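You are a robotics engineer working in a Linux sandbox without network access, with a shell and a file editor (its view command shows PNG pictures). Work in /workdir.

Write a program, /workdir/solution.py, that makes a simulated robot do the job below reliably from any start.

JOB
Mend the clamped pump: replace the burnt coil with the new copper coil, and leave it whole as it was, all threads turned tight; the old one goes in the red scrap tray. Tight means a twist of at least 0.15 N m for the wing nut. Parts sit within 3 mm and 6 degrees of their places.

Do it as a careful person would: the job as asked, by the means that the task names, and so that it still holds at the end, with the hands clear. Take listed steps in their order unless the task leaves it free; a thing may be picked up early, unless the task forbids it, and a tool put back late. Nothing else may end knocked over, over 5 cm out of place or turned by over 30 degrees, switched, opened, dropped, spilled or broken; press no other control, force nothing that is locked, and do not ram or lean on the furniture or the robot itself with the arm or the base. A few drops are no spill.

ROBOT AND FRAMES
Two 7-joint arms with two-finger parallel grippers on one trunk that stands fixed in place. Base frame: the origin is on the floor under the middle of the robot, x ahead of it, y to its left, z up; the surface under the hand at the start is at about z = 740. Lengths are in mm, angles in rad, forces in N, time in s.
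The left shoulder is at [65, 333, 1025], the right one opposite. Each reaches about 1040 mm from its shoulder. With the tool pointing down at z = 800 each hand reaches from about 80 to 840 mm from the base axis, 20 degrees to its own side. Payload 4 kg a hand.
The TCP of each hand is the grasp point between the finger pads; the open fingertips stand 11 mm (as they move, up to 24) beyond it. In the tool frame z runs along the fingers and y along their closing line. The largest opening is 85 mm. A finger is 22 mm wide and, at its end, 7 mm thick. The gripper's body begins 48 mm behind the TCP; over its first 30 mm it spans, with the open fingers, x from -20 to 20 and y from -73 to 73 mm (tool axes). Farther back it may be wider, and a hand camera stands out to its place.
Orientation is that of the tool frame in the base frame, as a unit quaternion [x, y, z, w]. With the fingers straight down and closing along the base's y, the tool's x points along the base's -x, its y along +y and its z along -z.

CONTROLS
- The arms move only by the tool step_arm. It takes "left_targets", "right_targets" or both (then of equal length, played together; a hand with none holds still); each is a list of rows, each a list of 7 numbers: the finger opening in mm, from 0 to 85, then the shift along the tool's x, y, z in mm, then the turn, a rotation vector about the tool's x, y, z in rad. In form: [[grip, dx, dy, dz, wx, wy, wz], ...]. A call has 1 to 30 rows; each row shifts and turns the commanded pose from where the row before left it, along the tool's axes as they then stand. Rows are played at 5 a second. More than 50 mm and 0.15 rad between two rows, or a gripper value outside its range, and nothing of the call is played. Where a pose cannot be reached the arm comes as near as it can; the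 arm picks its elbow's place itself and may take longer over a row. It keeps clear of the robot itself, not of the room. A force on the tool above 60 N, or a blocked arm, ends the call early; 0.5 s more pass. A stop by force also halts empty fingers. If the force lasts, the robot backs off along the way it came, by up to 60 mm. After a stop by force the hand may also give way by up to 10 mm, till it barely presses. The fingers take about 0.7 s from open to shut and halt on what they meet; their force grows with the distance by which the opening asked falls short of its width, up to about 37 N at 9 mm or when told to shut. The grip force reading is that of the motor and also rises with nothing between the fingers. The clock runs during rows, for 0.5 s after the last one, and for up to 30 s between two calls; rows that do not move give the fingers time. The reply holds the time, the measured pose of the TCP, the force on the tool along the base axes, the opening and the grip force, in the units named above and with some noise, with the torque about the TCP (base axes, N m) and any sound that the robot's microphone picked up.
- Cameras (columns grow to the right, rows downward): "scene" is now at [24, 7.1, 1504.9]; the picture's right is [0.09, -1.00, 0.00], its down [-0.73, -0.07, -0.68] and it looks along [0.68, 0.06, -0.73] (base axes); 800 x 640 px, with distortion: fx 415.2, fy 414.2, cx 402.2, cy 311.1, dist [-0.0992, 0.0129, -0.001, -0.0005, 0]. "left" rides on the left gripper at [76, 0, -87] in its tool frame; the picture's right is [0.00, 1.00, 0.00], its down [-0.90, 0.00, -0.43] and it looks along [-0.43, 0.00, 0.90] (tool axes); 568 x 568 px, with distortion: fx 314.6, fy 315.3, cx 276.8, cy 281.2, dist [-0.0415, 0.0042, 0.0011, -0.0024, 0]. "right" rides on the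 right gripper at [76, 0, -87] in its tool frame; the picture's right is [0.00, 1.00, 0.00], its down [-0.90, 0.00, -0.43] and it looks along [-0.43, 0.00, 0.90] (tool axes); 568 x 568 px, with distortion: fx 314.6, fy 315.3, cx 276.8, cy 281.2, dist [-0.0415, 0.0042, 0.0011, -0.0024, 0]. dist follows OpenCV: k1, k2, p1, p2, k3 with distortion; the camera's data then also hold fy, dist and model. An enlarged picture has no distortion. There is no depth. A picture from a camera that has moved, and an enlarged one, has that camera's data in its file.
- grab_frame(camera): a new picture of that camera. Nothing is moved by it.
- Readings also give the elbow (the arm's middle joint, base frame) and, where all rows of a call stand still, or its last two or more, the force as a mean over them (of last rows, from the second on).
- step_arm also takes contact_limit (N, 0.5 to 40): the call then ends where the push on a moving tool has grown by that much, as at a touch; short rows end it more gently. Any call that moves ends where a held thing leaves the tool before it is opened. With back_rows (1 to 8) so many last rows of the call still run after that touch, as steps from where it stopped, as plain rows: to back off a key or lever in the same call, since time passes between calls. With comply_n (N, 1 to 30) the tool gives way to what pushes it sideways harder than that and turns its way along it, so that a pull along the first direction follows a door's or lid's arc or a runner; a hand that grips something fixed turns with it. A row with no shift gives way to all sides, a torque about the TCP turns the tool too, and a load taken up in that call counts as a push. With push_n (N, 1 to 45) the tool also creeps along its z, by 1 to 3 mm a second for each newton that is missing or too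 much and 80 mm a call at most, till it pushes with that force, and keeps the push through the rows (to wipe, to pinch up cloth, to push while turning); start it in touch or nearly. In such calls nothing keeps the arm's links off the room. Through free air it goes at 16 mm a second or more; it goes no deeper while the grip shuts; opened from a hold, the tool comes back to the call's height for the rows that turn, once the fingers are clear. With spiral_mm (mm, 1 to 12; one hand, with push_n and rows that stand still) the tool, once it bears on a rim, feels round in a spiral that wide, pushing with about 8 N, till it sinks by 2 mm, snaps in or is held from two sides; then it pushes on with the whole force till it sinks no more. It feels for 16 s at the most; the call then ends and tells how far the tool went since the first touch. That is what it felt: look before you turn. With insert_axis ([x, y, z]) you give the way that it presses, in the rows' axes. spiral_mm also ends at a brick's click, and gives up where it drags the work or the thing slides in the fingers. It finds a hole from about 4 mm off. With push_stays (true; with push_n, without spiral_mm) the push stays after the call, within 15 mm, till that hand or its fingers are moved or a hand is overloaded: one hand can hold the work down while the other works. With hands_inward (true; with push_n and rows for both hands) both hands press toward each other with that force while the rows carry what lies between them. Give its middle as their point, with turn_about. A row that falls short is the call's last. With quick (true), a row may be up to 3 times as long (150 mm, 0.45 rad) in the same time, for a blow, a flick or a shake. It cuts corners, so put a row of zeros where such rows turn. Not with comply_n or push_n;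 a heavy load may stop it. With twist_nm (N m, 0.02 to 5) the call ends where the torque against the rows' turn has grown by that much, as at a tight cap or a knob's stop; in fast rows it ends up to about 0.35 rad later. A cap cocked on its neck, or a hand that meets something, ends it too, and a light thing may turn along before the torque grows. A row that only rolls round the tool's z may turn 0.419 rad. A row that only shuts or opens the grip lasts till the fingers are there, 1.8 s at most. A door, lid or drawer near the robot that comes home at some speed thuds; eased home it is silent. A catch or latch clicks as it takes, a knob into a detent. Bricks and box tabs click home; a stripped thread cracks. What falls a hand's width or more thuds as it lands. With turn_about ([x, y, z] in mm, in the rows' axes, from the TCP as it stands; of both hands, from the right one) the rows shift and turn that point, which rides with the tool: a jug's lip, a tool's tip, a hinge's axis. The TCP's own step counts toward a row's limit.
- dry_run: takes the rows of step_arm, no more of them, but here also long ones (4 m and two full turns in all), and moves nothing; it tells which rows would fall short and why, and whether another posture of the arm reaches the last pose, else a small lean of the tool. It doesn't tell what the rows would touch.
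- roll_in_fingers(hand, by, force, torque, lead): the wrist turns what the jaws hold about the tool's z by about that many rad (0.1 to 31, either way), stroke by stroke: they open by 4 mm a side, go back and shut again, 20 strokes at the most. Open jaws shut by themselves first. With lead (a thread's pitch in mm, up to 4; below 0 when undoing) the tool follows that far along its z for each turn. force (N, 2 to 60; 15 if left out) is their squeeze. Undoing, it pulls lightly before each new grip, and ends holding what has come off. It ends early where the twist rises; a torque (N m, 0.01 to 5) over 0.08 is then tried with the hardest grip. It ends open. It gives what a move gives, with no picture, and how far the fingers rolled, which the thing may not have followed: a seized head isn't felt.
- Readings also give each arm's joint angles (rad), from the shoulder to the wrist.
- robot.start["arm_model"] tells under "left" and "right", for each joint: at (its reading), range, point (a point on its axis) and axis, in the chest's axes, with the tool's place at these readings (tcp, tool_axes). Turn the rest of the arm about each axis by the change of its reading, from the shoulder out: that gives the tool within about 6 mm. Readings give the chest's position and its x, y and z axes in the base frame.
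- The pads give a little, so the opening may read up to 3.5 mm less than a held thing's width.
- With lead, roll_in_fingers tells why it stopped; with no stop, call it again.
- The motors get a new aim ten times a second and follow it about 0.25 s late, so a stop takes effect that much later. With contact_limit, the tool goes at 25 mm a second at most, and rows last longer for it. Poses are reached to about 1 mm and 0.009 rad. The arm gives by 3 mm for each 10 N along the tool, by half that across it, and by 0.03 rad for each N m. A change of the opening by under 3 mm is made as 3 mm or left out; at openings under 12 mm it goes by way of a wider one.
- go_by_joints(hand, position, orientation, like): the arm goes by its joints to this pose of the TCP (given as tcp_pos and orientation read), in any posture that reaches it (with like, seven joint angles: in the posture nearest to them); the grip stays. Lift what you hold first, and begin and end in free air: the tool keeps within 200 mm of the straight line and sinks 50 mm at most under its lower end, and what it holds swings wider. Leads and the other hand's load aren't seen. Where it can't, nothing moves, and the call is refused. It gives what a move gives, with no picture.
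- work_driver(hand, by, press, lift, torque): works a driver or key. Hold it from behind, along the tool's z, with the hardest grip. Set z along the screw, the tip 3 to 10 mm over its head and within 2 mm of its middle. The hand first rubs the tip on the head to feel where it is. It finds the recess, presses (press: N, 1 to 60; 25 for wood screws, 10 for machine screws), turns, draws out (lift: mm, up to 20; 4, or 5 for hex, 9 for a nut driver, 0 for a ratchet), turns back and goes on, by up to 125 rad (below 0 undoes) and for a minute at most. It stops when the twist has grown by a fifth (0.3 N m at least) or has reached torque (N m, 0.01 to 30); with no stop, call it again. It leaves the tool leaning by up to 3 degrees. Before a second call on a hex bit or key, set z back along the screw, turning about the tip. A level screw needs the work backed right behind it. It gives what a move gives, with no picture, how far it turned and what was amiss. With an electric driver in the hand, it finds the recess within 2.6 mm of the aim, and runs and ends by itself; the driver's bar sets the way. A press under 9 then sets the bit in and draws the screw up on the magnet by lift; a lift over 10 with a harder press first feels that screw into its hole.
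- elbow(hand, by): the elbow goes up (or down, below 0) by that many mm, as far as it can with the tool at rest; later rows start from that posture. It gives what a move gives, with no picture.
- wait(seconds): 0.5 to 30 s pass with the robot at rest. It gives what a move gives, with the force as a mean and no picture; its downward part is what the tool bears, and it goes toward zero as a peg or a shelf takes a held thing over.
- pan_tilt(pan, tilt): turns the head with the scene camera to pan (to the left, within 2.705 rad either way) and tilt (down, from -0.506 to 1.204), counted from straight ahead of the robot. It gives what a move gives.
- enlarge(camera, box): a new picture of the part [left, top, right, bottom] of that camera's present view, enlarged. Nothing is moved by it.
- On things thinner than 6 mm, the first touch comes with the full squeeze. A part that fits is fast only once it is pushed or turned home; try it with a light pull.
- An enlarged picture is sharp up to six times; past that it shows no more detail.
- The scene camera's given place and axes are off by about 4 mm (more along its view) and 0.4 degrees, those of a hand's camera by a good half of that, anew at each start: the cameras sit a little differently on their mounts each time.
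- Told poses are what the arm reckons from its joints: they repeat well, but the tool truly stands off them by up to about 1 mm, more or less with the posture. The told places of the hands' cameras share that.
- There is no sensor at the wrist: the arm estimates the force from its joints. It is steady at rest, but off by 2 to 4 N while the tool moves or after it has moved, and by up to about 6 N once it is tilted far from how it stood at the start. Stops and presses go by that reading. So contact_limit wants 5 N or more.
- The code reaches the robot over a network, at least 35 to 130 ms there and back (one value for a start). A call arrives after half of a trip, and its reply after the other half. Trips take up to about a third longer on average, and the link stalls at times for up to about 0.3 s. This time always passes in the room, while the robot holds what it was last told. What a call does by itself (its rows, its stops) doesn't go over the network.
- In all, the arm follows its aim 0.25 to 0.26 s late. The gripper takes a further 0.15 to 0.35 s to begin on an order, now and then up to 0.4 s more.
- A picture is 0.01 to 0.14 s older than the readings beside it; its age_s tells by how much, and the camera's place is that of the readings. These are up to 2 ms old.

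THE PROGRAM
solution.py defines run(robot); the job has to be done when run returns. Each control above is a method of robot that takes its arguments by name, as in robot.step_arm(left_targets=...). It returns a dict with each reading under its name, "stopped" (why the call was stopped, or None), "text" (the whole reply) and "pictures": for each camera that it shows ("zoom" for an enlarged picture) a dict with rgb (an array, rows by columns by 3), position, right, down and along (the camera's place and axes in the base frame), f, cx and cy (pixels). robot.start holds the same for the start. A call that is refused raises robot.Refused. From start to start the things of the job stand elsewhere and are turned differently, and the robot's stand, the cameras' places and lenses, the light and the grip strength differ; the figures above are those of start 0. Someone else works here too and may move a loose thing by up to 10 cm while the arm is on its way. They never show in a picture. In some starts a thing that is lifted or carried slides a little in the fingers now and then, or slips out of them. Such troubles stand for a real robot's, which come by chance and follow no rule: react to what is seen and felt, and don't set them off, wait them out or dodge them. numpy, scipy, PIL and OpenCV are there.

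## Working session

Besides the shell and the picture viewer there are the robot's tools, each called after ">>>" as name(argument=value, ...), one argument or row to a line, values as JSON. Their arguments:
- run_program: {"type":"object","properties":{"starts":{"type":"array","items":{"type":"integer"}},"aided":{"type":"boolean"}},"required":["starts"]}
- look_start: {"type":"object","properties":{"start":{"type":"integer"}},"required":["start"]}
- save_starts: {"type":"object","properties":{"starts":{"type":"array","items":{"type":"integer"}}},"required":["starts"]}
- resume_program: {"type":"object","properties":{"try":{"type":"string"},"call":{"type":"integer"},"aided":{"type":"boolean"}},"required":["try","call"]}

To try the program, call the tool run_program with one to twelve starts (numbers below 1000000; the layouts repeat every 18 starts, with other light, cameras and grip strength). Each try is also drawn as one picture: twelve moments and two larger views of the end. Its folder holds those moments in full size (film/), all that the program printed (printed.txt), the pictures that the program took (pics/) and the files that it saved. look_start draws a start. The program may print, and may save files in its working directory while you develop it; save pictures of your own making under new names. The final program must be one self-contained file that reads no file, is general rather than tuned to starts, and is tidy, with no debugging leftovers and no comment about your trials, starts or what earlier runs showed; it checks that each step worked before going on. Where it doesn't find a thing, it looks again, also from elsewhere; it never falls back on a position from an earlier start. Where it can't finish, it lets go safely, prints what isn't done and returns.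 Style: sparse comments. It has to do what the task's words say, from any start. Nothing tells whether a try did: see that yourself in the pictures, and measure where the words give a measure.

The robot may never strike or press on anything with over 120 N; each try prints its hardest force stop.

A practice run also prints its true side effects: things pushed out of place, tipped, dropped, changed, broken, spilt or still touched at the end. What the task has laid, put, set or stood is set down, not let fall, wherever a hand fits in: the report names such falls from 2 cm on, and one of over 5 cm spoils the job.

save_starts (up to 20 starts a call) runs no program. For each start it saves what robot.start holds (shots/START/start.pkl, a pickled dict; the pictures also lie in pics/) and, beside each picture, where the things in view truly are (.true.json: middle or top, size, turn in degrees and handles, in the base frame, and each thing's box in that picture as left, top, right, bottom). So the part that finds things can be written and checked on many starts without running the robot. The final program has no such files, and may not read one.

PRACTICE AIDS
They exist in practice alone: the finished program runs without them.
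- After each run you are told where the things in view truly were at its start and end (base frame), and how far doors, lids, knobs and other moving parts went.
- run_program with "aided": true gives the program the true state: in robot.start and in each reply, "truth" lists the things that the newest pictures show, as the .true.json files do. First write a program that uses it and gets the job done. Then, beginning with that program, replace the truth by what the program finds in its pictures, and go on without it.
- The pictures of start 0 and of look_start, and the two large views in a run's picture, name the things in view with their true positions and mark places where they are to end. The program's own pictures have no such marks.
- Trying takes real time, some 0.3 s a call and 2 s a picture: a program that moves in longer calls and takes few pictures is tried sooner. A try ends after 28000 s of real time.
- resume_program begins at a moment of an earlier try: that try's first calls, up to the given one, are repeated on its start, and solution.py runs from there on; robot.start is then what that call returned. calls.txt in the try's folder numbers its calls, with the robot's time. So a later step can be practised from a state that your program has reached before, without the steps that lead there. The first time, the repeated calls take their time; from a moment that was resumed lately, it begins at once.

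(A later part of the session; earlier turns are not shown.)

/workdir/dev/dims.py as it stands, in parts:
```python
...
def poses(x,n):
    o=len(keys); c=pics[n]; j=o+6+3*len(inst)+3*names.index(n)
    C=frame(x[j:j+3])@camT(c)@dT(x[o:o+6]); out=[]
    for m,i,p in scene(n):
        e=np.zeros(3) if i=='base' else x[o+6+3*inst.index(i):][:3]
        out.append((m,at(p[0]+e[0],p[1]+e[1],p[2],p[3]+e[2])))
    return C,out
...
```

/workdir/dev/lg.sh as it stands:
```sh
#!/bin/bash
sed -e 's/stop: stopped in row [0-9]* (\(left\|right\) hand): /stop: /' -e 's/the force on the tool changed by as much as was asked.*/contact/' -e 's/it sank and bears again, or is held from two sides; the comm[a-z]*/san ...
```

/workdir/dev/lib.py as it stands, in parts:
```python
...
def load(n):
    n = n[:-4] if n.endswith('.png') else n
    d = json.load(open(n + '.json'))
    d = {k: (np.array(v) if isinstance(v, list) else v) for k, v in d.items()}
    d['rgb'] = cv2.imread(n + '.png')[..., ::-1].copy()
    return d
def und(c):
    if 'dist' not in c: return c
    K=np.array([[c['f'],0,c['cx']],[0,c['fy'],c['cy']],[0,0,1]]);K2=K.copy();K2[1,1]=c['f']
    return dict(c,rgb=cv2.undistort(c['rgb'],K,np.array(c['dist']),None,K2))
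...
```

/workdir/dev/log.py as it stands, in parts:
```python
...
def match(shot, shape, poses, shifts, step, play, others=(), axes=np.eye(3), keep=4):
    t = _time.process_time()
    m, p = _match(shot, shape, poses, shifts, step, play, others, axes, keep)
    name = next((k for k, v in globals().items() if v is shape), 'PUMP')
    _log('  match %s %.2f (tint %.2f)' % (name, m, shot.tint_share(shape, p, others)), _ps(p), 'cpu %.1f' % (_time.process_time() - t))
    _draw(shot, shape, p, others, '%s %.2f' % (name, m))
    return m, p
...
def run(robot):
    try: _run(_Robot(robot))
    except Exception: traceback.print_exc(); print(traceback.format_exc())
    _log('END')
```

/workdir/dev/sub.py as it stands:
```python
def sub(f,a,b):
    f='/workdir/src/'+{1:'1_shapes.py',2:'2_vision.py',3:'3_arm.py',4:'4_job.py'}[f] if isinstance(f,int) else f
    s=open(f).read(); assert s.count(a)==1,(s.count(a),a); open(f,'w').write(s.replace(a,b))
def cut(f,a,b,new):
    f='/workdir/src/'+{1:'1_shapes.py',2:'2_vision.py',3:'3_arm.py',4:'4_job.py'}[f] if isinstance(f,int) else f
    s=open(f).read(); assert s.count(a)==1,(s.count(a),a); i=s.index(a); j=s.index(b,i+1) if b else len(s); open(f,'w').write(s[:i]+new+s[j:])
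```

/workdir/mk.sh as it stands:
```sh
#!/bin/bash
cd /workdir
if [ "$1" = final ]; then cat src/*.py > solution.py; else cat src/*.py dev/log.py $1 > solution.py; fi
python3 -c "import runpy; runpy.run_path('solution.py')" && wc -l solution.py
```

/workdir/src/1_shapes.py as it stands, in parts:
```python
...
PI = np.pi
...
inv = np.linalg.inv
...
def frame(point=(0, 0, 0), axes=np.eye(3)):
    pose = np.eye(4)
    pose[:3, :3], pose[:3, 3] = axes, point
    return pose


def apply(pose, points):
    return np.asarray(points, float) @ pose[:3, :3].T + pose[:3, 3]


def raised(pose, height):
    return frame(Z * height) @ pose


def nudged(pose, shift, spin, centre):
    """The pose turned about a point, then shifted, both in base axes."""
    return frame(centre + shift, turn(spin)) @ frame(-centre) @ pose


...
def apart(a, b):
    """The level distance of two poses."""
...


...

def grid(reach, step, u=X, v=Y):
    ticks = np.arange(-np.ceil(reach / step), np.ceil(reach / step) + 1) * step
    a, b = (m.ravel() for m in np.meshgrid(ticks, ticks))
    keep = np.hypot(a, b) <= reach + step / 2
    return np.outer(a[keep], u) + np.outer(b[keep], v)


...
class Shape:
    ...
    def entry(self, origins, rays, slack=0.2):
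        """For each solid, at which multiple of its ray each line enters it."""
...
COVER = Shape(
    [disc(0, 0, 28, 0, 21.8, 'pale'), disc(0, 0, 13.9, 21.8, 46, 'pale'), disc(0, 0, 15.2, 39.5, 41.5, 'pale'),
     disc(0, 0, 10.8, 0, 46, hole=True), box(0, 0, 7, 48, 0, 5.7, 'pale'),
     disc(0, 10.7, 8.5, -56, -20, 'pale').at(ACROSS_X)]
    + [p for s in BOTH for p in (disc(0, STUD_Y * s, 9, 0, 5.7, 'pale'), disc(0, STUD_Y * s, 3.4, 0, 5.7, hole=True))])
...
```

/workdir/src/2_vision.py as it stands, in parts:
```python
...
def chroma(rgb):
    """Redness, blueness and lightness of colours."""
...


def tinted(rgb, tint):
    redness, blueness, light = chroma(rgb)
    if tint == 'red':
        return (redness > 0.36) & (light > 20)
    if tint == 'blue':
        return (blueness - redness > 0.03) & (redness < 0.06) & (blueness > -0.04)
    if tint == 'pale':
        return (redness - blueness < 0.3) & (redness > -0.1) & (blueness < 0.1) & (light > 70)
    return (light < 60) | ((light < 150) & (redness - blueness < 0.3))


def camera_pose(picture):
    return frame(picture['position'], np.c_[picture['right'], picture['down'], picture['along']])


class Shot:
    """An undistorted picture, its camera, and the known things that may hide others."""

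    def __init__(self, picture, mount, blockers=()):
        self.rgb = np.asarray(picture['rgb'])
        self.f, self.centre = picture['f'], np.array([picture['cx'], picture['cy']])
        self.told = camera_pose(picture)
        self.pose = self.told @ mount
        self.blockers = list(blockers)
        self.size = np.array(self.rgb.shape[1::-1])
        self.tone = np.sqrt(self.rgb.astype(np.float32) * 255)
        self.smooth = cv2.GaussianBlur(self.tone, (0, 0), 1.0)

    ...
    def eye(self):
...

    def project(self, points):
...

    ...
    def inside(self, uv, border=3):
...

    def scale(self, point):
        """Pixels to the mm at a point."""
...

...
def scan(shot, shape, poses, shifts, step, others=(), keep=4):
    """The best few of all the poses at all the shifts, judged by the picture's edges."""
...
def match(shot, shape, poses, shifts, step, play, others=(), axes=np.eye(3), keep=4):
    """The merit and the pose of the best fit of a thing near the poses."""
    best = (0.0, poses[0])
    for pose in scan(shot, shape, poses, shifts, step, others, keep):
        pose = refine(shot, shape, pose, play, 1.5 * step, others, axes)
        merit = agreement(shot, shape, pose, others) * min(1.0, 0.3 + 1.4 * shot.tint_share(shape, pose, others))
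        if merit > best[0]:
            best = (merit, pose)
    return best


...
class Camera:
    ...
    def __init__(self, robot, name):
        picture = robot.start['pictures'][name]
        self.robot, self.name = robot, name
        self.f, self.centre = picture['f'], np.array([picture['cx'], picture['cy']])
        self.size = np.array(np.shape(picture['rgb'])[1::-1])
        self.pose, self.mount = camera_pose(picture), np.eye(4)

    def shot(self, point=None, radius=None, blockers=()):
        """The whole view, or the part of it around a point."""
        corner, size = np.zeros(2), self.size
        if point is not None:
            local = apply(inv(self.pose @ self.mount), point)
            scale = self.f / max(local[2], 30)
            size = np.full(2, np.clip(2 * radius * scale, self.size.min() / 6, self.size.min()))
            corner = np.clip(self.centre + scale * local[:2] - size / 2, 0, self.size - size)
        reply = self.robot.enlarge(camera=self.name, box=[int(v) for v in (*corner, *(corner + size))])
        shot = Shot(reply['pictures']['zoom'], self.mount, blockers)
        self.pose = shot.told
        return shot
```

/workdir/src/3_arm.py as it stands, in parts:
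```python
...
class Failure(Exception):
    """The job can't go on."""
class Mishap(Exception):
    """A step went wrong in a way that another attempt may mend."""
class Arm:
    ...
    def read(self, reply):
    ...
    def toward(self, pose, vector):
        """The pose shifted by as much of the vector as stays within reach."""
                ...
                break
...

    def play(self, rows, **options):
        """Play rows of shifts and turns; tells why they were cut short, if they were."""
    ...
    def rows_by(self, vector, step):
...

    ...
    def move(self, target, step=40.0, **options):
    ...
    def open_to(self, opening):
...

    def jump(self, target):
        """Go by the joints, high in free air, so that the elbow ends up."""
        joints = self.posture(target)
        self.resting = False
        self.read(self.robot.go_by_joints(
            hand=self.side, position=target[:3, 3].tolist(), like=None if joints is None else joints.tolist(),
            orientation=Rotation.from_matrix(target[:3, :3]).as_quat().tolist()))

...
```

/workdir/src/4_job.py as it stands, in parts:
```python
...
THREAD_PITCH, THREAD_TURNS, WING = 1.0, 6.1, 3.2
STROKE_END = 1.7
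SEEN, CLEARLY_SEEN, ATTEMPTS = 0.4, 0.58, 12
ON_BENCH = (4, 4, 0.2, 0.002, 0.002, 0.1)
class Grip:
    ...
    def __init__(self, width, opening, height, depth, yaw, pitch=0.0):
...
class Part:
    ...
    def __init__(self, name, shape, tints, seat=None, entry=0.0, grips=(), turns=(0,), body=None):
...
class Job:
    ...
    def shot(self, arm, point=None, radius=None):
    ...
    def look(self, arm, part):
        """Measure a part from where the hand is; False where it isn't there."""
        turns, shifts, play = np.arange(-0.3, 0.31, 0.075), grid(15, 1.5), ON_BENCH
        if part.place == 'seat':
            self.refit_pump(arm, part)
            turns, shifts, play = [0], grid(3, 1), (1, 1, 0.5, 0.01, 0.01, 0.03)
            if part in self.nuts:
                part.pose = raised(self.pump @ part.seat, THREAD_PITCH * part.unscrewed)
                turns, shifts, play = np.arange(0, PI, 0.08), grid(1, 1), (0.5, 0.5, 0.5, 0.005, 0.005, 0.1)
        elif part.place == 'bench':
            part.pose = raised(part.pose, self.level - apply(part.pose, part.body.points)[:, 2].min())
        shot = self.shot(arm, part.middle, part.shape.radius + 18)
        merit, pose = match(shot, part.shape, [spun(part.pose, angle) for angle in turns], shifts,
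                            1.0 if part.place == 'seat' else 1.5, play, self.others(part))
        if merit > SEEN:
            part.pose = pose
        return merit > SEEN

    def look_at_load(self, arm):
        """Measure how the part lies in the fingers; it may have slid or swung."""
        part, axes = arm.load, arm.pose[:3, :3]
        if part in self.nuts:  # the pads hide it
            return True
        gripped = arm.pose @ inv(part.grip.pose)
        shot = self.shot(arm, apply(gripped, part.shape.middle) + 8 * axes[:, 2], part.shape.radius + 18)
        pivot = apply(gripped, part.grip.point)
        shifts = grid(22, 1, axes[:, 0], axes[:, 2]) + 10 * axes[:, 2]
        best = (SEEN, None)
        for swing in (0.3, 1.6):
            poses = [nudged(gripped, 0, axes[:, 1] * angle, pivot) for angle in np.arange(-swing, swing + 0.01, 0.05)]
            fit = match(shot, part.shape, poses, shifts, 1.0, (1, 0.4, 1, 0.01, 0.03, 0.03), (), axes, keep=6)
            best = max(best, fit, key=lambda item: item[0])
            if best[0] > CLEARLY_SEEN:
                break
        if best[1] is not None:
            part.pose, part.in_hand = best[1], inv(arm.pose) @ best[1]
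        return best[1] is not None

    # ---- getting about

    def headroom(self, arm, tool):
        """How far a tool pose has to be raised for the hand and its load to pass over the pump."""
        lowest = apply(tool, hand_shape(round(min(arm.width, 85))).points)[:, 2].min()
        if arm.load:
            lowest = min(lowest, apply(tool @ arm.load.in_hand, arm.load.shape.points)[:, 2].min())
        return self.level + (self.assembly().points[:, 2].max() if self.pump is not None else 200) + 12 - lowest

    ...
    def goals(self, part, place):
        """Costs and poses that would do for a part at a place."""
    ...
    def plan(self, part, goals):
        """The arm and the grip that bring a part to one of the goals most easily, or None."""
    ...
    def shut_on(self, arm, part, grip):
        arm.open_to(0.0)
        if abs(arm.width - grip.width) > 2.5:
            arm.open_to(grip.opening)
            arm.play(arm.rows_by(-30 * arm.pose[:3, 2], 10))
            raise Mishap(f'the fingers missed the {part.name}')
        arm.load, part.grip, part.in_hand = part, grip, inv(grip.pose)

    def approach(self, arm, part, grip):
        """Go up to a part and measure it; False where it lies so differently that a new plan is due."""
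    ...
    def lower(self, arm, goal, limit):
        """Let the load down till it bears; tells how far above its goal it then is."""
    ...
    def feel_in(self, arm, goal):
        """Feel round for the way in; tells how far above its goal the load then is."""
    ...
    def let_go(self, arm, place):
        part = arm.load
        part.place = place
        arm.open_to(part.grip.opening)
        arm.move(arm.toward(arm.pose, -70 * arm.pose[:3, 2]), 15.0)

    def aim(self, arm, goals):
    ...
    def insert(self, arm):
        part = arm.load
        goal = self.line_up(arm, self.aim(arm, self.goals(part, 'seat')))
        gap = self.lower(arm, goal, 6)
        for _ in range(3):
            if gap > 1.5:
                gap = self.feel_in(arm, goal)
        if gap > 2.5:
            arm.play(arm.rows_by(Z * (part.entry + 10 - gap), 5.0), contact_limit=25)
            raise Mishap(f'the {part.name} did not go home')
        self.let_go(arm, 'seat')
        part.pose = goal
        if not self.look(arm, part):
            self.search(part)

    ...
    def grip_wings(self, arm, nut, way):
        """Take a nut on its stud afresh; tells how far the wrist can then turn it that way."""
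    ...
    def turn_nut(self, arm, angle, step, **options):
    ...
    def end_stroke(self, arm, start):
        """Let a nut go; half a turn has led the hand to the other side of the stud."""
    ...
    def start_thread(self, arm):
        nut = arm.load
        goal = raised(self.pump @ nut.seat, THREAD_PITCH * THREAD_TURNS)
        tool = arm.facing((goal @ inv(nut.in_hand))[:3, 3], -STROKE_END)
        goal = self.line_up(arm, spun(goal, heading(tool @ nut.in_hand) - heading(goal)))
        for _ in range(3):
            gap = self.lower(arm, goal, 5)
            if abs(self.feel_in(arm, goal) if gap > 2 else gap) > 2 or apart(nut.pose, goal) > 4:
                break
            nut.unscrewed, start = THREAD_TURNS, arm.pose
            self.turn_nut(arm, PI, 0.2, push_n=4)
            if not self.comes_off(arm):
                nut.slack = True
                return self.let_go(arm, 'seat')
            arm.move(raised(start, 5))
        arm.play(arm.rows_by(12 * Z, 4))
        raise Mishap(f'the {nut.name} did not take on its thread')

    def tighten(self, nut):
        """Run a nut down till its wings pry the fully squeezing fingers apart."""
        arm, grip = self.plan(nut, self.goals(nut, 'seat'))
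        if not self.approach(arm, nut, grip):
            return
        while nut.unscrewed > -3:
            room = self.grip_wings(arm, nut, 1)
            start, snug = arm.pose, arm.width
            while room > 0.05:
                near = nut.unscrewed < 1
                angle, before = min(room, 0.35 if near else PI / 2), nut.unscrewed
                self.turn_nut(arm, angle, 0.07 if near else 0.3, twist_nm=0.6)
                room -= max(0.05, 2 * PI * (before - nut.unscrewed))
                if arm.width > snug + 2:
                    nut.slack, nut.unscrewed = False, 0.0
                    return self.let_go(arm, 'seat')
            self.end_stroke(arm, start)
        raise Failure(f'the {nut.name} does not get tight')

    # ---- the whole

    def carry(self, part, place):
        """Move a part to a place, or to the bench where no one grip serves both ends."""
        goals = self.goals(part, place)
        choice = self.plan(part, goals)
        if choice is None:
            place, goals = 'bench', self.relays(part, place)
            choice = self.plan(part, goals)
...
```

```bash
cd /workdir; cat > /tmp/c.py <<'EOF'
exec(open('/workdir/dev/lib.py').read())
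import os
def surf(shot, shape, pose, tint, others=()):
    middle = apply(pose, shape.middle)
    uv = shot.project(middle) + grid(1, 0.03)[:, :2] * shape.radius * shot.scale(middle)
    uv = uv[shot.inside(uv)]
    if not len(uv): return None
    rays, back = shot.rays(uv), inv(pose)
    t = shape.entry(apply(back, shot.eye)[None], rays @ back[:3, :3].T, 2.0 if tint!='pale' or shape is COVER else 0.6)
    hit = np.flatnonzero(np.isfinite(t.min(0)))
    tints = np.array([s.tint or '' for s in shape.solids])[t.argmin(0)[hit]]
    rgb = shot.rgb[uv[hit, 1].astype(int), uv[hit, 0].astype(int)][tints==tint]
    return rgb if len(rgb)>20 else None
def ch(rgb):
    if rgb is None: return '      -      '
    r,b,l=chroma(rgb); return '%5.2f %5.2f %3d'%(np.median(r),np.median(b),np.median(l))
for s in range(38):
    st=pickle.load(open(f'shots/{s}/start.pkl','rb'))
    tr=json.load(open(glob.glob(f'shots/{s}/**/*scene*.true.json',recursive=True)[0]))
    tr=tr if isinstance(tr,list) else tr.get('things',tr)
    T={t['name']:t for t in tr}
    c=T.get('rotor housing') or T.get('seal ring') or T.get('terminal bridge')
    if not c: print(s,'no pump'); continue
    pump=frame((*c['centre'][:2],740))
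    line='%2d '%s
    for cam in ('scene','left','right'):
        sh=Shot(und(st['pictures'][cam]),np.eye(4))
        line+=cam[0]+' cover '+ch(surf(sh,COVER,raised(pump,112),'pale'))
        p=sh.project(pump[:3,3]+grid(12,2)+(-130,60,0)); p=p[sh.inside(p)].astype(int)
        line+=' bench '+ch(sh.rgb[p[:,1],p[:,0]] if len(p) else None)+' | '
    print(line)
EOF
sleep 1; echo ok
```

```text
ok
```

```bash
cd /workdir; python3 /tmp/c.py
```

```text
 0 s cover  0.08 -0.11 205 bench  0.25 -0.41 137 | l cover  0.08 -0.15 147 bench  0.24 -0.42 159 | r cover  0.11 -0.16  68 bench  0.23 -0.42 177 | 
 1 s cover  0.03 -0.06 164 bench  0.19 -0.32 137 | l cover  0.04 -0.05 155 bench  0.19 -0.29 142 | r cover  0.04 -0.06 163 bench  0.19 -0.31 135 | 
 2 s cover  0.04 -0.11 128 bench  0.22 -0.37  99 | l cover  0.05 -0.11 181 bench  0.22 -0.35 130 | r cover  0.11 -0.22  42 bench  0.20 -0.35 135 | 
 3 s cover  0.05 -0.08 197 bench  0.20 -0.30 155 | l cover  0.07 -0.11  64 bench  0.19 -0.32 135 | r cover  0.07 -0.10  56 bench  0.20 -0.30 156 | 
 4 s cover  0.01 -0.07 169 bench  0.18 -0.32 115 | l cover  0.02 -0.08 173 bench  0.18 -0.34 122 | r cover  0.07 -0.20  46 bench  0.18 -0.35 141 | 
 5 s cover  0.06 -0.08 163 bench  0.22 -0.29 115 | l cover  0.10 -0.10  89 bench  0.23 -0.32 124 | r cover  0.05 -0.07 167 bench  0.20 -0.30 135 | 
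 6 s cover  0.06 -0.06 224 bench  0.25 -0.34 170 | l cover  0.03 -0.07 216 bench  0.22 -0.34 189 | r cover  0.04 -0.02  65 bench  0.18 -0.29 206 | 
 7 s cover  0.06 -0.08 153 bench  0.20 -0.31 152 | l cover  0.10 -0.10 126 bench  0.23 -0.30 153 | r cover  0.08 -0.09 151 bench  0.22 -0.33 158 | 
 8 s cover -0.01 -0.04 157 bench  0.15 -0.26 122 | l cover  0.06 -0.08 193 bench  0.20 -0.31 145 | r cover  0.06 -0.08 172 bench  0.21 -0.32 134 | 
 9 s cover -0.01 -0.02 161 bench  0.13 -0.26 133 | l cover  0.05 -0.04  56 bench  0.16 -0.24 160 | r cover  0.10 -0.14  46 bench  0.17 -0.28 153 | 
10 s cover  0.08 -0.09 131 bench  0.25 -0.30  96 | l cover  0.00 -0.01  89 bench  0.14 -0.23 119 | r cover  0.13 -0.19  37 bench  0.06 -0.13 213 | 
11 s cover  0.04 -0.11 155 bench  0.19 -0.34 143 | l cover  0.03 -0.06 123 bench  0.15 -0.29 152 | r cover  0.10 -0.15  40 bench  0.17 -0.32 160 | 
12 s cover -0.02 -0.04 154 bench  0.05 -0.12 111 | l cover  0.01 -0.08 165 bench  0.04 -0.14 194 | r cover  0.09 -0.15  34 bench  0.07 -0.15 167 | 
13 s cover -0.01 -0.03 131 bench  0.15 -0.26 115 | l cover  0.03 -0.09  38 bench  0.09 -0.22 142 | r cover -0.04 -0.02  69 bench  0.08 -0.24 137 | 
14 s cover  0.03 -0.01 168 bench  0.19 -0.24 124 | l cover  0.01  0.01 192 bench  0.16 -0.21 150 | r cover  0.00  0.02 130 bench  0.15 -0.23 148 | 
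15 s cover  0.02 -0.05 132 bench  0.19 -0.29 102 | l cover -0.02 -0.05 120 bench  0.12 -0.26 125 | r cover  0.07 -0.14  39 bench  0.16 -0.28 119 | 
16 s cover  0.01 -0.05 146 bench  0.16 -0.30 140 | l cover  0.05 -0.07 158 bench  0.19 -0.30 145 | r cover  0.15 -0.14  32 bench  0.25 -0.33 148 | 
17 s cover  0.00 -0.03 174 bench  0.02 -0.07 243 | l cover  0.09 -0.10 135 bench  0.10 -0.10 148 | r cover  0.11 -0.11  96 bench  0.31 -0.34  86 | 
18 s cover  0.04 -0.13 155 bench  0.21 -0.38 118 | l cover  0.07 -0.12 103 bench  0.19 -0.36 137 | r cover  0.05 -0.14 163 bench  0.21 -0.40 128 | 
19 s cover -0.01 -0.05 154 bench  0.13 -0.26 135 | l cover  0.04 -0.06 109 bench  0.17 -0.28 157 | r cover  0.00 -0.05 186 bench  0.15 -0.28 156 | 
20 s cover  0.00 -0.07 169 bench  0.15 -0.32 141 | l cover  0.02 -0.06 201 bench  0.17 -0.31 160 | r cover  0.07 -0.11 122 bench  0.22 -0.35 153 | 
21 s cover  0.06 -0.08 207 bench  0.19 -0.28 156 | l cover  0.06 -0.07 175 bench  0.21 -0.31 139 | r cover  0.06 -0.08 135 bench  0.20 -0.32 143 | 
22 s cover -0.06  0.01 202 bench  0.08 -0.20 159 | l cover  0.00 -0.03 205 bench  0.15 -0.25 173 | r cover -0.05  0.01 116 bench  0.09 -0.23 153 | 
23 s cover  0.05 -0.07 159 bench  0.21 -0.28 123 | l cover  0.05 -0.08 152 bench  0.20 -0.29 133 | r cover  0.02 -0.06  88 bench  0.18 -0.26 121 | 
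24 s cover  0.02 -0.06 158 bench  0.17 -0.28 139 | l cover -0.01 -0.04 208 bench  0.13 -0.26 172 | r cover  0.03 -0.08 135 bench  0.18 -0.32 148 | 
25 s cover  0.03 -0.08 147 bench  0.20 -0.33  96 | l cover -0.02 -0.06 154 bench  0.15 -0.28 118 | r cover -0.02 -0.06 179 bench  0.16 -0.31 131 | 
26 s cover  0.07 -0.12 179 bench  0.24 -0.37 131 | l cover  0.04 -0.08 182 bench  0.18 -0.31 141 | r cover  0.03 -0.05 172 bench  0.19 -0.32 130 | 
27 s cover -0.08 -0.03 180 bench  0.07 -0.28 143 | l cover  0.07 -0.11 200 bench  0.22 -0.34 161 | r cover  0.08 -0.14 117 bench  0.22 -0.40 159 | 
28 s cover  0.03 -0.10 176 bench  0.17 -0.32 130 | l cover  0.05 -0.12 178 bench  0.20 -0.35 133 | r cover  0.07 -0.12 111 bench  0.06 -0.12 201 | 
29 s cover  0.06 -0.13 189 bench  0.19 -0.35 136 | l cover  0.06 -0.11 130 bench  0.21 -0.34 129 | r cover  0.07 -0.14 207 bench  0.22 -0.38 148 | 
30 s cover  0.06 -0.12 129 bench  0.18 -0.20 141 | l cover  0.05 -0.11 125 bench  0.10 -0.19 133 | r cover  0.09 -0.15  58 bench  0.09 -0.18 186 | 
31 s cover -0.01 -0.06 141 bench  0.16 -0.32 109 | l cover  0.00 -0.05 162 bench  0.15 -0.30 128 | r cover  0.02 -0.06 131 bench  0.17 -0.31 135 | 
32 s cover  0.08 -0.09 150 bench  0.25 -0.32 114 | l cover  0.07 -0.08 167 bench  0.22 -0.32 114 | r cover  0.10 -0.11  50 bench  0.18 -0.28 144 | 
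33 s cover  0.07 -0.12 150 bench  0.26 -0.36 112 | l cover  0.07 -0.10 146 bench  0.22 -0.32 130 | r cover  0.05 -0.09 119 bench  0.23 -0.34 114 | 
34 s cover  0.05 -0.11 172 bench  0.22 -0.37 121 | l cover  0.04 -0.11 168 bench  0.18 -0.36 142 | r cover  0.09 -0.11  37 bench  0.21 -0.36 116 | 
35 s cover -0.02 -0.02 160 bench  0.05 -0.08 184 | l cover  0.02 -0.07 141 bench  0.05 -0.09 152 | r cover  0.02 -0.04 131 bench  0.23 -0.14 127 | 
36 s cover  0.09 -0.13 132 bench  0.26 -0.38 105 | l cover -0.01 -0.09 117 bench  0.13 -0.31 135 | r cover  0.03 -0.10 175 bench  0.19 -0.36 143 | 
37 s cover  0.05 -0.11 147 bench  0.22 -0.38 106 | l cover  0.02 -0.09 166 bench  0.18 -0.35 132 | r cover  0.05 -0.15  37 bench  0.16 -0.36 122 | 
```

```bash
cd /workdir; cat >> /tmp/c.py <<'EOF'
print()
def white(rgb):
    px=cv2.blur(rgb,(3,3)).reshape(-1,3); px=px[px.max(1)<250]
    low=px.min(1); return px[low>=np.percentile(low,98)]
D=[]
for s in range(38):
    st=pickle.load(open(f'shots/{s}/start.pkl','rb'))
    tr=json.load(open(glob.glob(f'shots/{s}/**/*scene*.true.json',recursive=True)[0]))
    T={t['name']:t for t in (tr if isinstance(tr,list) else tr.get('things',tr))}
    c=T.get('rotor housing') or T.get('seal ring') or T.get('terminal bridge'); pump=frame((*c['centre'][:2],740))
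    row=[]
    for cam in ('scene','left','right'):
        sh=Shot(und(st['pictures'][cam]),np.eye(4))
        p=sh.project(pump[:3,3]+grid(12,2)+(-130,60,0)); p=p[sh.inside(p)].astype(int)
        b=np.median(chroma(sh.rgb[p[:,1],p[:,0]]),1); w=np.median(chroma(white(sh.rgb)),1)
        row+=list((b-w)[:2])
    print(s,np.array(row))
EOF
python3 /tmp/c.py | tail -38
```

```text
0 [ 0.23 -0.38  0.18 -0.3   0.19 -0.27]
1 [ 0.16 -0.29  0.13 -0.22  0.14 -0.24]
2 [ 0.18 -0.3   0.14 -0.21  0.15 -0.22]
3 [ 0.16 -0.24  0.13 -0.19  0.14 -0.19]
4 [ 0.17 -0.27  0.12 -0.21  0.13 -0.21]
5 [ 0.15 -0.23  0.11 -0.19  0.11 -0.18]
6 [ 0.22 -0.35  0.17 -0.27  0.13 -0.23]
7 [ 0.15 -0.25  0.14 -0.19  0.13 -0.21]
8 [ 0.15 -0.24  0.12 -0.17  0.13 -0.2 ]
9 [ 0.14 -0.26  0.11 -0.18  0.12 -0.21]
10 [ 0.17 -0.25  0.13 -0.17 -0.01 -0.02]
11 [ 0.15 -0.27  0.12 -0.18  0.12 -0.2 ]
12 [ 0.07 -0.1  -0.   -0.01  0.01 -0.03]
13 [ 0.15 -0.26  0.1  -0.19  0.11 -0.2 ]
14 [ 0.15 -0.25  0.12 -0.18  0.12 -0.21]
15 [ 0.17 -0.27  0.13 -0.19  0.14 -0.2 ]
16 [ 0.17 -0.29  0.13 -0.19  0.1  -0.17]
17 [ 0.02 -0.06 -0.01  0.03  0.2  -0.2 ]
18 [ 0.17 -0.3   0.12 -0.21  0.13 -0.23]
19 [ 0.15 -0.25  0.11 -0.17  0.12 -0.2 ]
20 [ 0.16 -0.28  0.12 -0.19  0.13 -0.21]
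21 [ 0.13 -0.22  0.12 -0.19  0.12 -0.19]
22 [ 0.11 -0.17  0.11 -0.18  0.11 -0.21]
23 [ 0.16 -0.23  0.13 -0.17  0.17 -0.19]
24 [ 0.15 -0.25  0.11 -0.16  0.12 -0.2 ]
25 [ 0.17 -0.29  0.14 -0.2   0.15 -0.21]
26 [ 0.17 -0.28  0.13 -0.2   0.14 -0.22]
27 [ 0.14 -0.28  0.15 -0.22  0.14 -0.23]
28 [ 0.15 -0.26  0.13 -0.21 -0.01  0.02]
29 [ 0.19 -0.31  0.19 -0.27  0.15 -0.25]
30 [ 0.14 -0.12  0.01 -0.06 -0.   -0.02]
31 [ 0.17 -0.3   0.13 -0.22  0.13 -0.22]
32 [ 0.17 -0.26  0.14 -0.21  0.13 -0.22]
33 [ 0.19 -0.28  0.15 -0.2   0.17 -0.22]
34 [ 0.17 -0.3   0.12 -0.23  0.13 -0.24]
35 [ 0.07 -0.09  0.02 -0.02  0.23 -0.1 ]
36 [ 0.19 -0.31  0.12 -0.19  0.14 -0.23]
37 [ 0.16 -0.28  0.12 -0.21  0.11 -0.22]
```

```bash
cd /workdir; cat > /tmp/e.py <<'EOF'
exec(open('/workdir/dev/sub.py').read())
cut(2, "def tinted(rgb, tint):", "def camera_pose", '''def tinted(rgb, tint):
    redness, blueness, light = chroma(rgb)
    warmth = redness - blueness
    if tint == 'red':
        return (redness > 0.33) & (light > 20)
    if tint == 'blue':
        return (warmth < -0.12) & (redness < 0.02) & (blueness > 0.03)
    if tint == 'pale':
        return (np.abs(warmth) < 0.24) & (light > 55)
    return (light < 60) | ((light < 150) & (warmth < 0.24))


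def white_balance(rgb):
    """The gains that make the lightest things in a picture grey."""
    pixels = cv2.blur(np.asarray(rgb), (3, 3)).reshape(-1, 3)
    pixels = pixels[pixels.max(1) < 250]
    white = np.median(pixels[pixels.min(1) >= np.percentile(pixels.min(1), 98)], 0)
    return np.clip(white[1] / white, 0.85, 1.2)


''')
sub(2, """    def __init__(self, picture, mount, blockers=()):
        self.rgb = np.asarray(picture['rgb'])
""", """    def __init__(self, picture, mount, gains=1.0, blockers=()):
        self.rgb = np.uint8(np.minimum(np.asarray(picture['rgb']) * gains, 255))
""")
sub(2, "self.pose, self.mount = camera_pose(picture), np.eye(4)\n", "self.pose, self.mount, self.gains = camera_pose(picture), np.eye(4), white_balance(picture['rgb'])\n")
sub(2, "self.mount, blockers)\n        self.pose = shot.told", "self.mount, self.gains, blockers)\n        self.pose = shot.told")
sub(2, '''    """The merit and the pose of the best fit of a thing near the poses."""
    best = (0.0, poses[0])
    for pose in scan(shot, shape, poses, shifts, step, others, keep):
''', '''    """The merit and the pose of the best fit of a thing near the poses, of which the first is the likeliest."""
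    best = (0.0, poses[0])
    for pose in [poses[0], *scan(shot, shape, poses, shifts, step, others, keep)]:
''')
EOF
python3 /tmp/e.py; cat > /tmp/c2.py <<'EOF'
exec(open('/tmp/c.py').read().split('for s in range(38)')[0])
for s in range(0,38):
    st=pickle.load(open(f'shots/{s}/start.pkl','rb'))
    tr=json.load(open(glob.glob(f'shots/{s}/**/*scene*.true.json',recursive=True)[0]))
    T={t['name']:t for t in (tr if isinstance(tr,list) else tr.get('things',tr))}
    c=T.get('rotor housing') or T.get('seal ring') or T.get('terminal bridge'); pump=frame((*c['centre'][:2],740))
    line='%2d '%s
    for cam in ('scene','left'):
        P=st['pictures'][cam]; sh=Shot(und(P),np.eye(4),white_balance(P['rgb']))
        p=sh.project(apply(pump,np.array([(-42,y,9.5) for y in range(-60,60,3)]))); p=p[sh.inside(p)].astype(int)
        rgb=sh.rgb[p[:,1],p[:,0]]; cv=surf(sh,COVER,raised(pump,112),'pale')
        line+=cam[0]+' plate '+ch(rgb)+' %.2f'%tinted(rgb,'blue').mean()+' cover '+ch(cv)+' %.2f | '%tinted(cv,'pale').mean()
    print(line)
EOF
python3 /tmp/c2.py
```

```text
 0 s plate -0.07  0.07 101 1.00 cover  0.05 -0.08 205 0.94 | l plate -0.11  0.12 115 1.00 cover  0.00 -0.03 147 0.80 | 
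 1 s plate -0.14  0.14  96 1.00 cover -0.01 -0.03 164 0.85 | l plate -0.13  0.17  98 1.00 cover -0.01  0.01 155 0.82 | 
 2 s plate -0.12  0.11  79 1.00 cover  0.00 -0.05 128 0.85 | l plate -0.14  0.18  95 1.00 cover -0.03  0.03 181 1.00 | 
 3 s plate -0.09  0.15  80 1.00 cover  0.00 -0.01 197 1.00 | l plate -0.13  0.17  78 1.00 cover  0.00  0.01  64 0.52 | 
 4 s plate -0.13  0.11  74 1.00 cover -0.01 -0.03 169 0.99 | l plate -0.16  0.19  89 1.00 cover -0.04  0.05 173 1.00 | 
 5 s plate -0.10  0.11  66 0.82 cover -0.01 -0.03 163 0.95 | l plate -0.15  0.19  75 1.00 cover -0.01  0.04  89 0.68 | 
 6 s plate -0.06  0.07 118 0.62 cover  0.03 -0.07 224 0.96 | l plate -0.11  0.14 130 1.00 cover -0.03  0.00 216 0.92 | 
 7 s plate -0.12  0.13  92 1.00 cover  0.00 -0.03 153 0.87 | l plate -0.12  0.17  93 1.00 cover  0.01  0.00 126 0.66 | 
 8 s plate -0.12  0.15  83 1.00 cover -0.01 -0.02 157 0.99 | l plate -0.14  0.20  93 1.00 cover -0.03  0.05 193 1.00 | 
 9 s plate -0.14  0.14  92 1.00 cover -0.01 -0.04 161 0.99 | l plate -0.15  0.19 116 1.00 cover  0.00  0.02  56 0.51 | 
10 s plate -0.12  0.14  77 1.00 cover  0.00 -0.04 131 0.91 | l plate -0.14  0.19 104 1.00 cover -0.01  0.04  89 0.60 | 
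11 s plate -0.12  0.12  96 1.00 cover  0.00 -0.04 155 0.95 | l plate -0.14  0.19  99 1.00 cover  0.00  0.04 123 0.78 | 
12 s plate -0.15  0.13  71 1.00 cover -0.02 -0.03 154 0.99 | l plate -0.16  0.19  80 1.00 cover -0.04  0.04 165 1.00 | 
13 s plate -0.15  0.14  64 1.00 cover -0.01 -0.03 131 1.00 | l plate -0.18  0.19  86 1.00 cover  0.03 -0.09  38 0.36 | 
14 s plate -0.13  0.14  70 1.00 cover -0.01 -0.02 168 0.95 | l plate -0.15  0.19  97 1.00 cover -0.03  0.03 192 0.96 | 
15 s plate -0.12  0.12  73 0.78 cover -0.01 -0.04 132 0.82 | l plate -0.16  0.18  85 1.00 cover -0.02  0.01 120 0.62 | 
16 s plate -0.10  0.10 107 1.00 cover  0.01 -0.04 146 0.82 | l plate -0.15  0.20 104 1.00 cover -0.02  0.03 158 0.99 | 
17 s plate -0.11  0.14  83 1.00 cover  0.00 -0.02 174 1.00 | l plate -0.13  0.19  91 1.00 cover -0.01  0.02 135 0.68 | 
18 s plate -0.14  0.12  79 1.00 cover -0.01 -0.05 155 0.99 | l plate -0.16  0.18  90 1.00 cover  0.00  0.02 103 0.63 | 
19 s plate -0.11  0.13  75 1.00 cover  0.01 -0.04 154 0.90 | l plate -0.15  0.20 101 1.00 cover -0.02  0.04 109 0.73 | 
20 s plate -0.12  0.14  84 1.00 cover  0.00 -0.01 169 0.95 | l plate -0.14  0.19  97 1.00 cover -0.03  0.05 201 0.98 | 
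21 s plate -0.11  0.13  84 1.00 cover  0.00 -0.01 207 0.99 | l plate -0.13  0.19  83 1.00 cover -0.03  0.05 175 0.93 | 
22 s plate -0.16  0.17  91 1.00 cover -0.03  0.01 202 1.00 | l plate -0.15  0.19 113 1.00 cover -0.03  0.02 205 0.96 | 
23 s plate -0.09  0.11  76 0.53 cover -0.01 -0.02 159 0.99 | l plate -0.13  0.19  78 1.00 cover -0.02  0.03 152 0.89 | 
24 s plate -0.12  0.13  88 1.00 cover  0.00 -0.03 158 0.98 | l plate -0.14  0.20 116 1.00 cover -0.03  0.03 208 1.00 | 
25 s plate -0.14  0.13  62 1.00 cover  0.00 -0.04 147 0.99 | l plate -0.15  0.19  87 1.00 cover -0.03  0.02 154 0.92 | 
26 s plate -0.11  0.11  95 1.00 cover  0.00 -0.03 179 1.00 | l plate -0.13  0.19 103 1.00 cover -0.03  0.04 182 0.98 | 
27 s plate -0.14  0.13  91 1.00 cover -0.01 -0.03 180 0.99 | l plate -0.11  0.16 109 1.00 cover -0.01  0.01 200 0.96 | 
28 s plate -0.12  0.10  82 1.00 cover  0.00 -0.05 176 0.98 | l plate -0.14  0.17  89 1.00 cover -0.02  0.03 178 0.99 | 
29 s plate -0.06  0.05 111 0.25 cover  0.06 -0.09 189 0.78 | l plate -0.08  0.12  94 1.00 cover  0.04 -0.03 130 0.96 | 
30 s plate -0.09  0.09  71 0.97 cover  0.02 -0.05 129 0.87 | l plate -0.14  0.16  69 1.00 cover -0.03  0.02 125 0.90 | 
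31 s plate -0.14  0.12  71 0.97 cover  0.00 -0.05 141 0.82 | l plate -0.15  0.18  83 1.00 cover -0.03  0.02 162 0.99 | 
32 s plate -0.11  0.13  93 1.00 cover  0.00 -0.02 150 0.86 | l plate -0.14  0.18  86 1.00 cover -0.02  0.04 167 0.99 | 
33 s plate -0.10  0.13  73 0.85 cover  0.01 -0.03 150 0.98 | l plate -0.10  0.18  82 1.00 cover -0.01  0.01 146 0.93 | 
34 s plate -0.13  0.10  92 1.00 cover  0.01 -0.05 172 0.99 | l plate -0.16  0.17 102 1.00 cover -0.03  0.01 168 1.00 | 
35 s plate -0.13  0.13  81 1.00 cover  0.01 -0.04 160 1.00 | l plate -0.14  0.18  94 1.00 cover -0.02  0.00 141 0.78 | 
36 s plate -0.09  0.08  76 0.97 cover  0.04 -0.09 132 0.96 | l plate -0.15  0.18  93 1.00 cover -0.02  0.03 117 0.86 | 
37 s plate -0.15  0.14  78 1.00 cover -0.02 -0.01 147 1.00 | l plate -0.16  0.18 100 1.00 cover -0.04  0.04 166 1.00 | 
```

```bash
cd /workdir; cat > /tmp/c3.py <<'EOF'
exec(open('/tmp/c.py').read().split('for s in range(38)')[0])
def wb(rgb,cap,pc):
    pixels = cv2.blur(np.asarray(rgb), (3, 3)).reshape(-1, 3)
    pixels = pixels[pixels.max(1) < cap]
    white = np.median(pixels[pixels.min(1) >= np.percentile(pixels.min(1), pc)], 0)
    return white[1] / white
data=[]
for s in range(0,38):
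    st=pickle.load(open(f'shots/{s}/start.pkl','rb'))
    tr=json.load(open(glob.glob(f'shots/{s}/**/*scene*.true.json',recursive=True)[0]))
    T={t['name']:t for t in (tr if isinstance(tr,list) else tr.get('things',tr))}
    c=T.get('rotor housing') or T.get('seal ring') or T.get('terminal bridge'); pump=frame((*c['centre'][:2],740))
    for cam in ('scene','left'):
        P=st['pictures'][cam]; sh=Shot(und(P),np.eye(4))
        p=sh.project(apply(pump,np.array([(-42,y,9.5) for y in range(-60,60,3)]))); p=p[sh.inside(p)].astype(int)
        data.append((cam,P['rgb'],sh.rgb[p[:,1],p[:,0]]))
for cap,pc in ((250,98),(235,97),(220,97),(220,95),(200,97),(200,94)):
    for cam in ('scene','left'):
        w=np.array([np.median(np.subtract(*chroma(px*wb(im,cap,pc))[:2])) for c,im,px in data if c==cam])
        print(cap,pc,cam,'%.2f sd %.3f min %.2f max %.2f'%(w.mean(),w.std(),w.min(),w.max()))
EOF
python3 /tmp/c3.py
```

```text
250 98 scene -0.24 sd 0.044 min -0.33 max -0.10
250 98 left -0.32 sd 0.035 min -0.37 max -0.19
235 97 scene -0.26 sd 0.047 min -0.35 max -0.12
235 97 left -0.34 sd 0.051 min -0.56 max -0.24
220 97 scene -0.27 sd 0.050 min -0.37 max -0.10
220 97 left -0.37 sd 0.064 min -0.53 max -0.29
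220 95 scene -0.29 sd 0.050 min -0.38 max -0.11
220 95 left -0.42 sd 0.083 min -0.57 max -0.31
200 97 scene -0.27 sd 0.050 min -0.34 max -0.10
200 97 left -0.43 sd 0.069 min -0.54 max -0.31
200 94 scene -0.30 sd 0.053 min -0.37 max -0.12
200 94 left -0.51 sd 0.074 min -0.59 max -0.32
```

```bash
cd /workdir; cat > /tmp/e.py <<'EOF'
exec(open('/workdir/dev/sub.py').read())
sub(2, "(warmth < -0.12) & (redness < 0.02) & (blueness > 0.03)", "(warmth < -0.06) & (redness < 0.02) & (blueness > 0)")
cut(4, "    def look_at_load(self, arm):", "    # ---- getting about", '''    def look_at_load(self, arm):
        """Measure how the part lies in the fingers, where it may have slid or turned; True if it shows clearly."""
        part, axes = arm.load, arm.pose[:3, :3]
        if part in self.nuts:  # the pads hide it
            return True
        gripped = arm.pose @ inv(part.grip.pose)
        shot = self.shot(arm, apply(gripped, part.shape.middle) + 8 * axes[:, 2], part.shape.radius + 18)
        shifts = grid(21, 1.5, axes[:, 0], axes[:, 2]) + 10 * axes[:, 2]
        twists = fan(0.25, 0.05) if part in (self.cover, self.housing) else [0]
        best = (SEEN, None)
        for spins in ([(0, a, b) for a in fan(0.25, 0.06) for b in twists], np.outer(fan(1.6, 0.06), Y)):
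            poses = [nudged(gripped, 0, axes @ spin, apply(gripped, part.grip.point)) for spin in spins]
            fit = match(shot, part.shape, poses, shifts, 1.5, (1, 0.4, 1, 0.01, 0.03, 0.03), (), axes, keep=10)
            best = max(best, fit, key=lambda item: item[0])
            if best[0] > CLEARLY_SEEN:
                break
        if best[1] is not None:
            part.pose, part.in_hand = best[1], inv(arm.pose) @ best[1]
        return best[0] > CLEARLY_SEEN

''')
sub(4, "SEEN, CLEARLY_SEEN, ATTEMPTS = 0.4, 0.58, 12", "SEEN, CLEARLY_SEEN, ATTEMPTS = 0.4, 0.53, 12")
sub(1, "def grid(reach, step, u=X, v=Y):\n    ticks = np.arange(-np.ceil(reach / step), np.ceil(reach / step) + 1) * step\n", '''def fan(reach, step):
    """Values to both sides of zero, the smallest first."""
    ticks = np.arange(-np.ceil(reach / step), np.ceil(reach / step) + 1) * step
    return ticks[np.argsort(np.abs(ticks))]


def grid(reach, step, u=X, v=Y):
    ticks = fan(reach, step)
''')
sub(4, "turns, shifts, play = np.arange(-0.3, 0.31, 0.075), grid(15, 1.5), ON_BENCH", "turns, shifts, play = fan(0.3, 0.075), grid(15, 1.5), ON_BENCH")
cut(4, "        gap = self.lower(arm, goal, 6)\n", "        self.let_go(arm, 'seat')\n        part.pose = goal", '''        gap = self.lower(arm, goal, 6)
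        for _ in range(3):
            if gap > 1.5 and apart(part.pose, goal) < 4:
                gap = self.feel_in(arm, goal)
        if gap > 3 or apart(part.pose, goal) > 4:
            arm.play(arm.rows_by(Z * (part.entry + 10 - gap), 5.0), contact_limit=25)
            raise Mishap(f'the {part.name} did not go home')
''')
cut(4, "            gap = self.lower(arm, goal, 5)\n            if abs(", "            nut.unscrewed, start = THREAD_TURNS", '''            gap = self.lower(arm, goal, 5)
            if gap > 1.5:
                gap = self.feel_in(arm, goal)
            if not -2 < gap < 6 or apart(nut.pose, goal) > 4.5:
                break
''')
cut(4, "    def tighten(self, nut):", "    # ---- the whole", '''    def bears(self, arm, room):
        """Turn the held nut on till it twists back hard enough to part the fingers; False if the wrist ran out."""
        nut, snug, idle = arm.load, arm.width, arm.moment[2]
        while room > 0.05:
            near, before = nut.unscrewed < 0.6, nut.unscrewed
            self.turn_nut(arm, min(room, 0.25 if near else PI / 2), 0.07 if near else 0.3, twist_nm=0.6)
            room -= max(0.05, 2 * PI * (before - nut.unscrewed))
            if arm.width > snug + 1.5 or (arm.width > snug + 0.3 and arm.moment[2] - idle > 3 * TIGHT):
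                return True
        return False

    def tighten(self, nut):
        choice = self.plan(nut, self.goals(nut, 'seat'))
        if choice is None:
            raise Failure(f'no hand can get at the {nut.name}')
        arm, grip = choice
        if not self.approach(arm, nut, grip):
            return
        while nut.unscrewed > -2:
            room = self.grip_wings(arm, nut, 1)
            start = arm.pose
            if not self.bears(arm, room):
                self.end_stroke(arm, start)
                continue
            loaded = arm.moment[2]
            arm.open_to(grip.opening)
            twist = loaded - arm.moment[2]
            if twist > 2 * TIGHT:
                arm.back_off()
                if nut.unscrewed > 1.5:
                    return self.carry(nut, 'bench')
                nut.slack, nut.unscrewed = False, 0.0
                return print(f'The {nut.name} is tight at {twist:.2f} N m.')
            if not self.approach(arm, nut, grip):
                return
        raise Failure(f'the {nut.name} does not get tight')

''')
sub(4, "STROKE_END = 1.7", "STROKE_END, TIGHT = 1.7, 0.15")
sub(4, """        arm.open_to(part.grip.opening)
        arm.move(arm.toward(arm.pose, -70 * arm.pose[:3, 2]), 15.0)
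""", """        arm.open_to(part.grip.opening)
        arm.back_off()
""")
sub(3, "    def jump(self, target):", '''    def back_off(self):
        self.move(self.toward(self.pose, -70 * self.pose[:3, 2]), 15.0)

    def jump(self, target):''')
sub(4, """            arm.open_to(grip.opening)
            arm.play(arm.rows_by(-30 * arm.pose[:3, 2], 10))
""", """            arm.open_to(grip.opening)
            arm.back_off()
""")
EOF
python3 /tmp/e.py && ./mk.sh; cat > dev/sum.sh <<'EOF'
#!/bin/bash
for d in /workdir/runs/$1_*; do s=${d##*_}; echo "== $s $(tail -1 $d/printed.txt)"; /workdir/dev/lg.sh $1 $s | grep 'SLIDE\|Trying\|Stopped\|search\|feel_in\|look .* False\|load.*False\|thud\|crack\|tight at\|Error\|Traceback' | cut -c1-150 | head -${2:-14}; done
EOF
chmod +x dev/sum.sh; sed -i 's/^_wrap(.turn_nut.*$/_wrap("turn_nut", lambda s, r, arm, *a: ("%.2f" % arm.load.unscrewed, "w", arm.width, "Mz %.2f" % arm.moment[2]) + ((arm.pose[:3, 3], _tr(arm.load)) if abs(a[0]) > 2 else ()))/' dev/log.py; sed -i "s/    _log('END')/    _log('END'); print('.' * 3000)/" dev/log.py; sed -i 's/tail -1 $d\/printed.txt/grep END $d\/printed.txt/' dev/sum.sh; ./mk.sh
```

```text
1447 solution.py
1447 solution.py
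```

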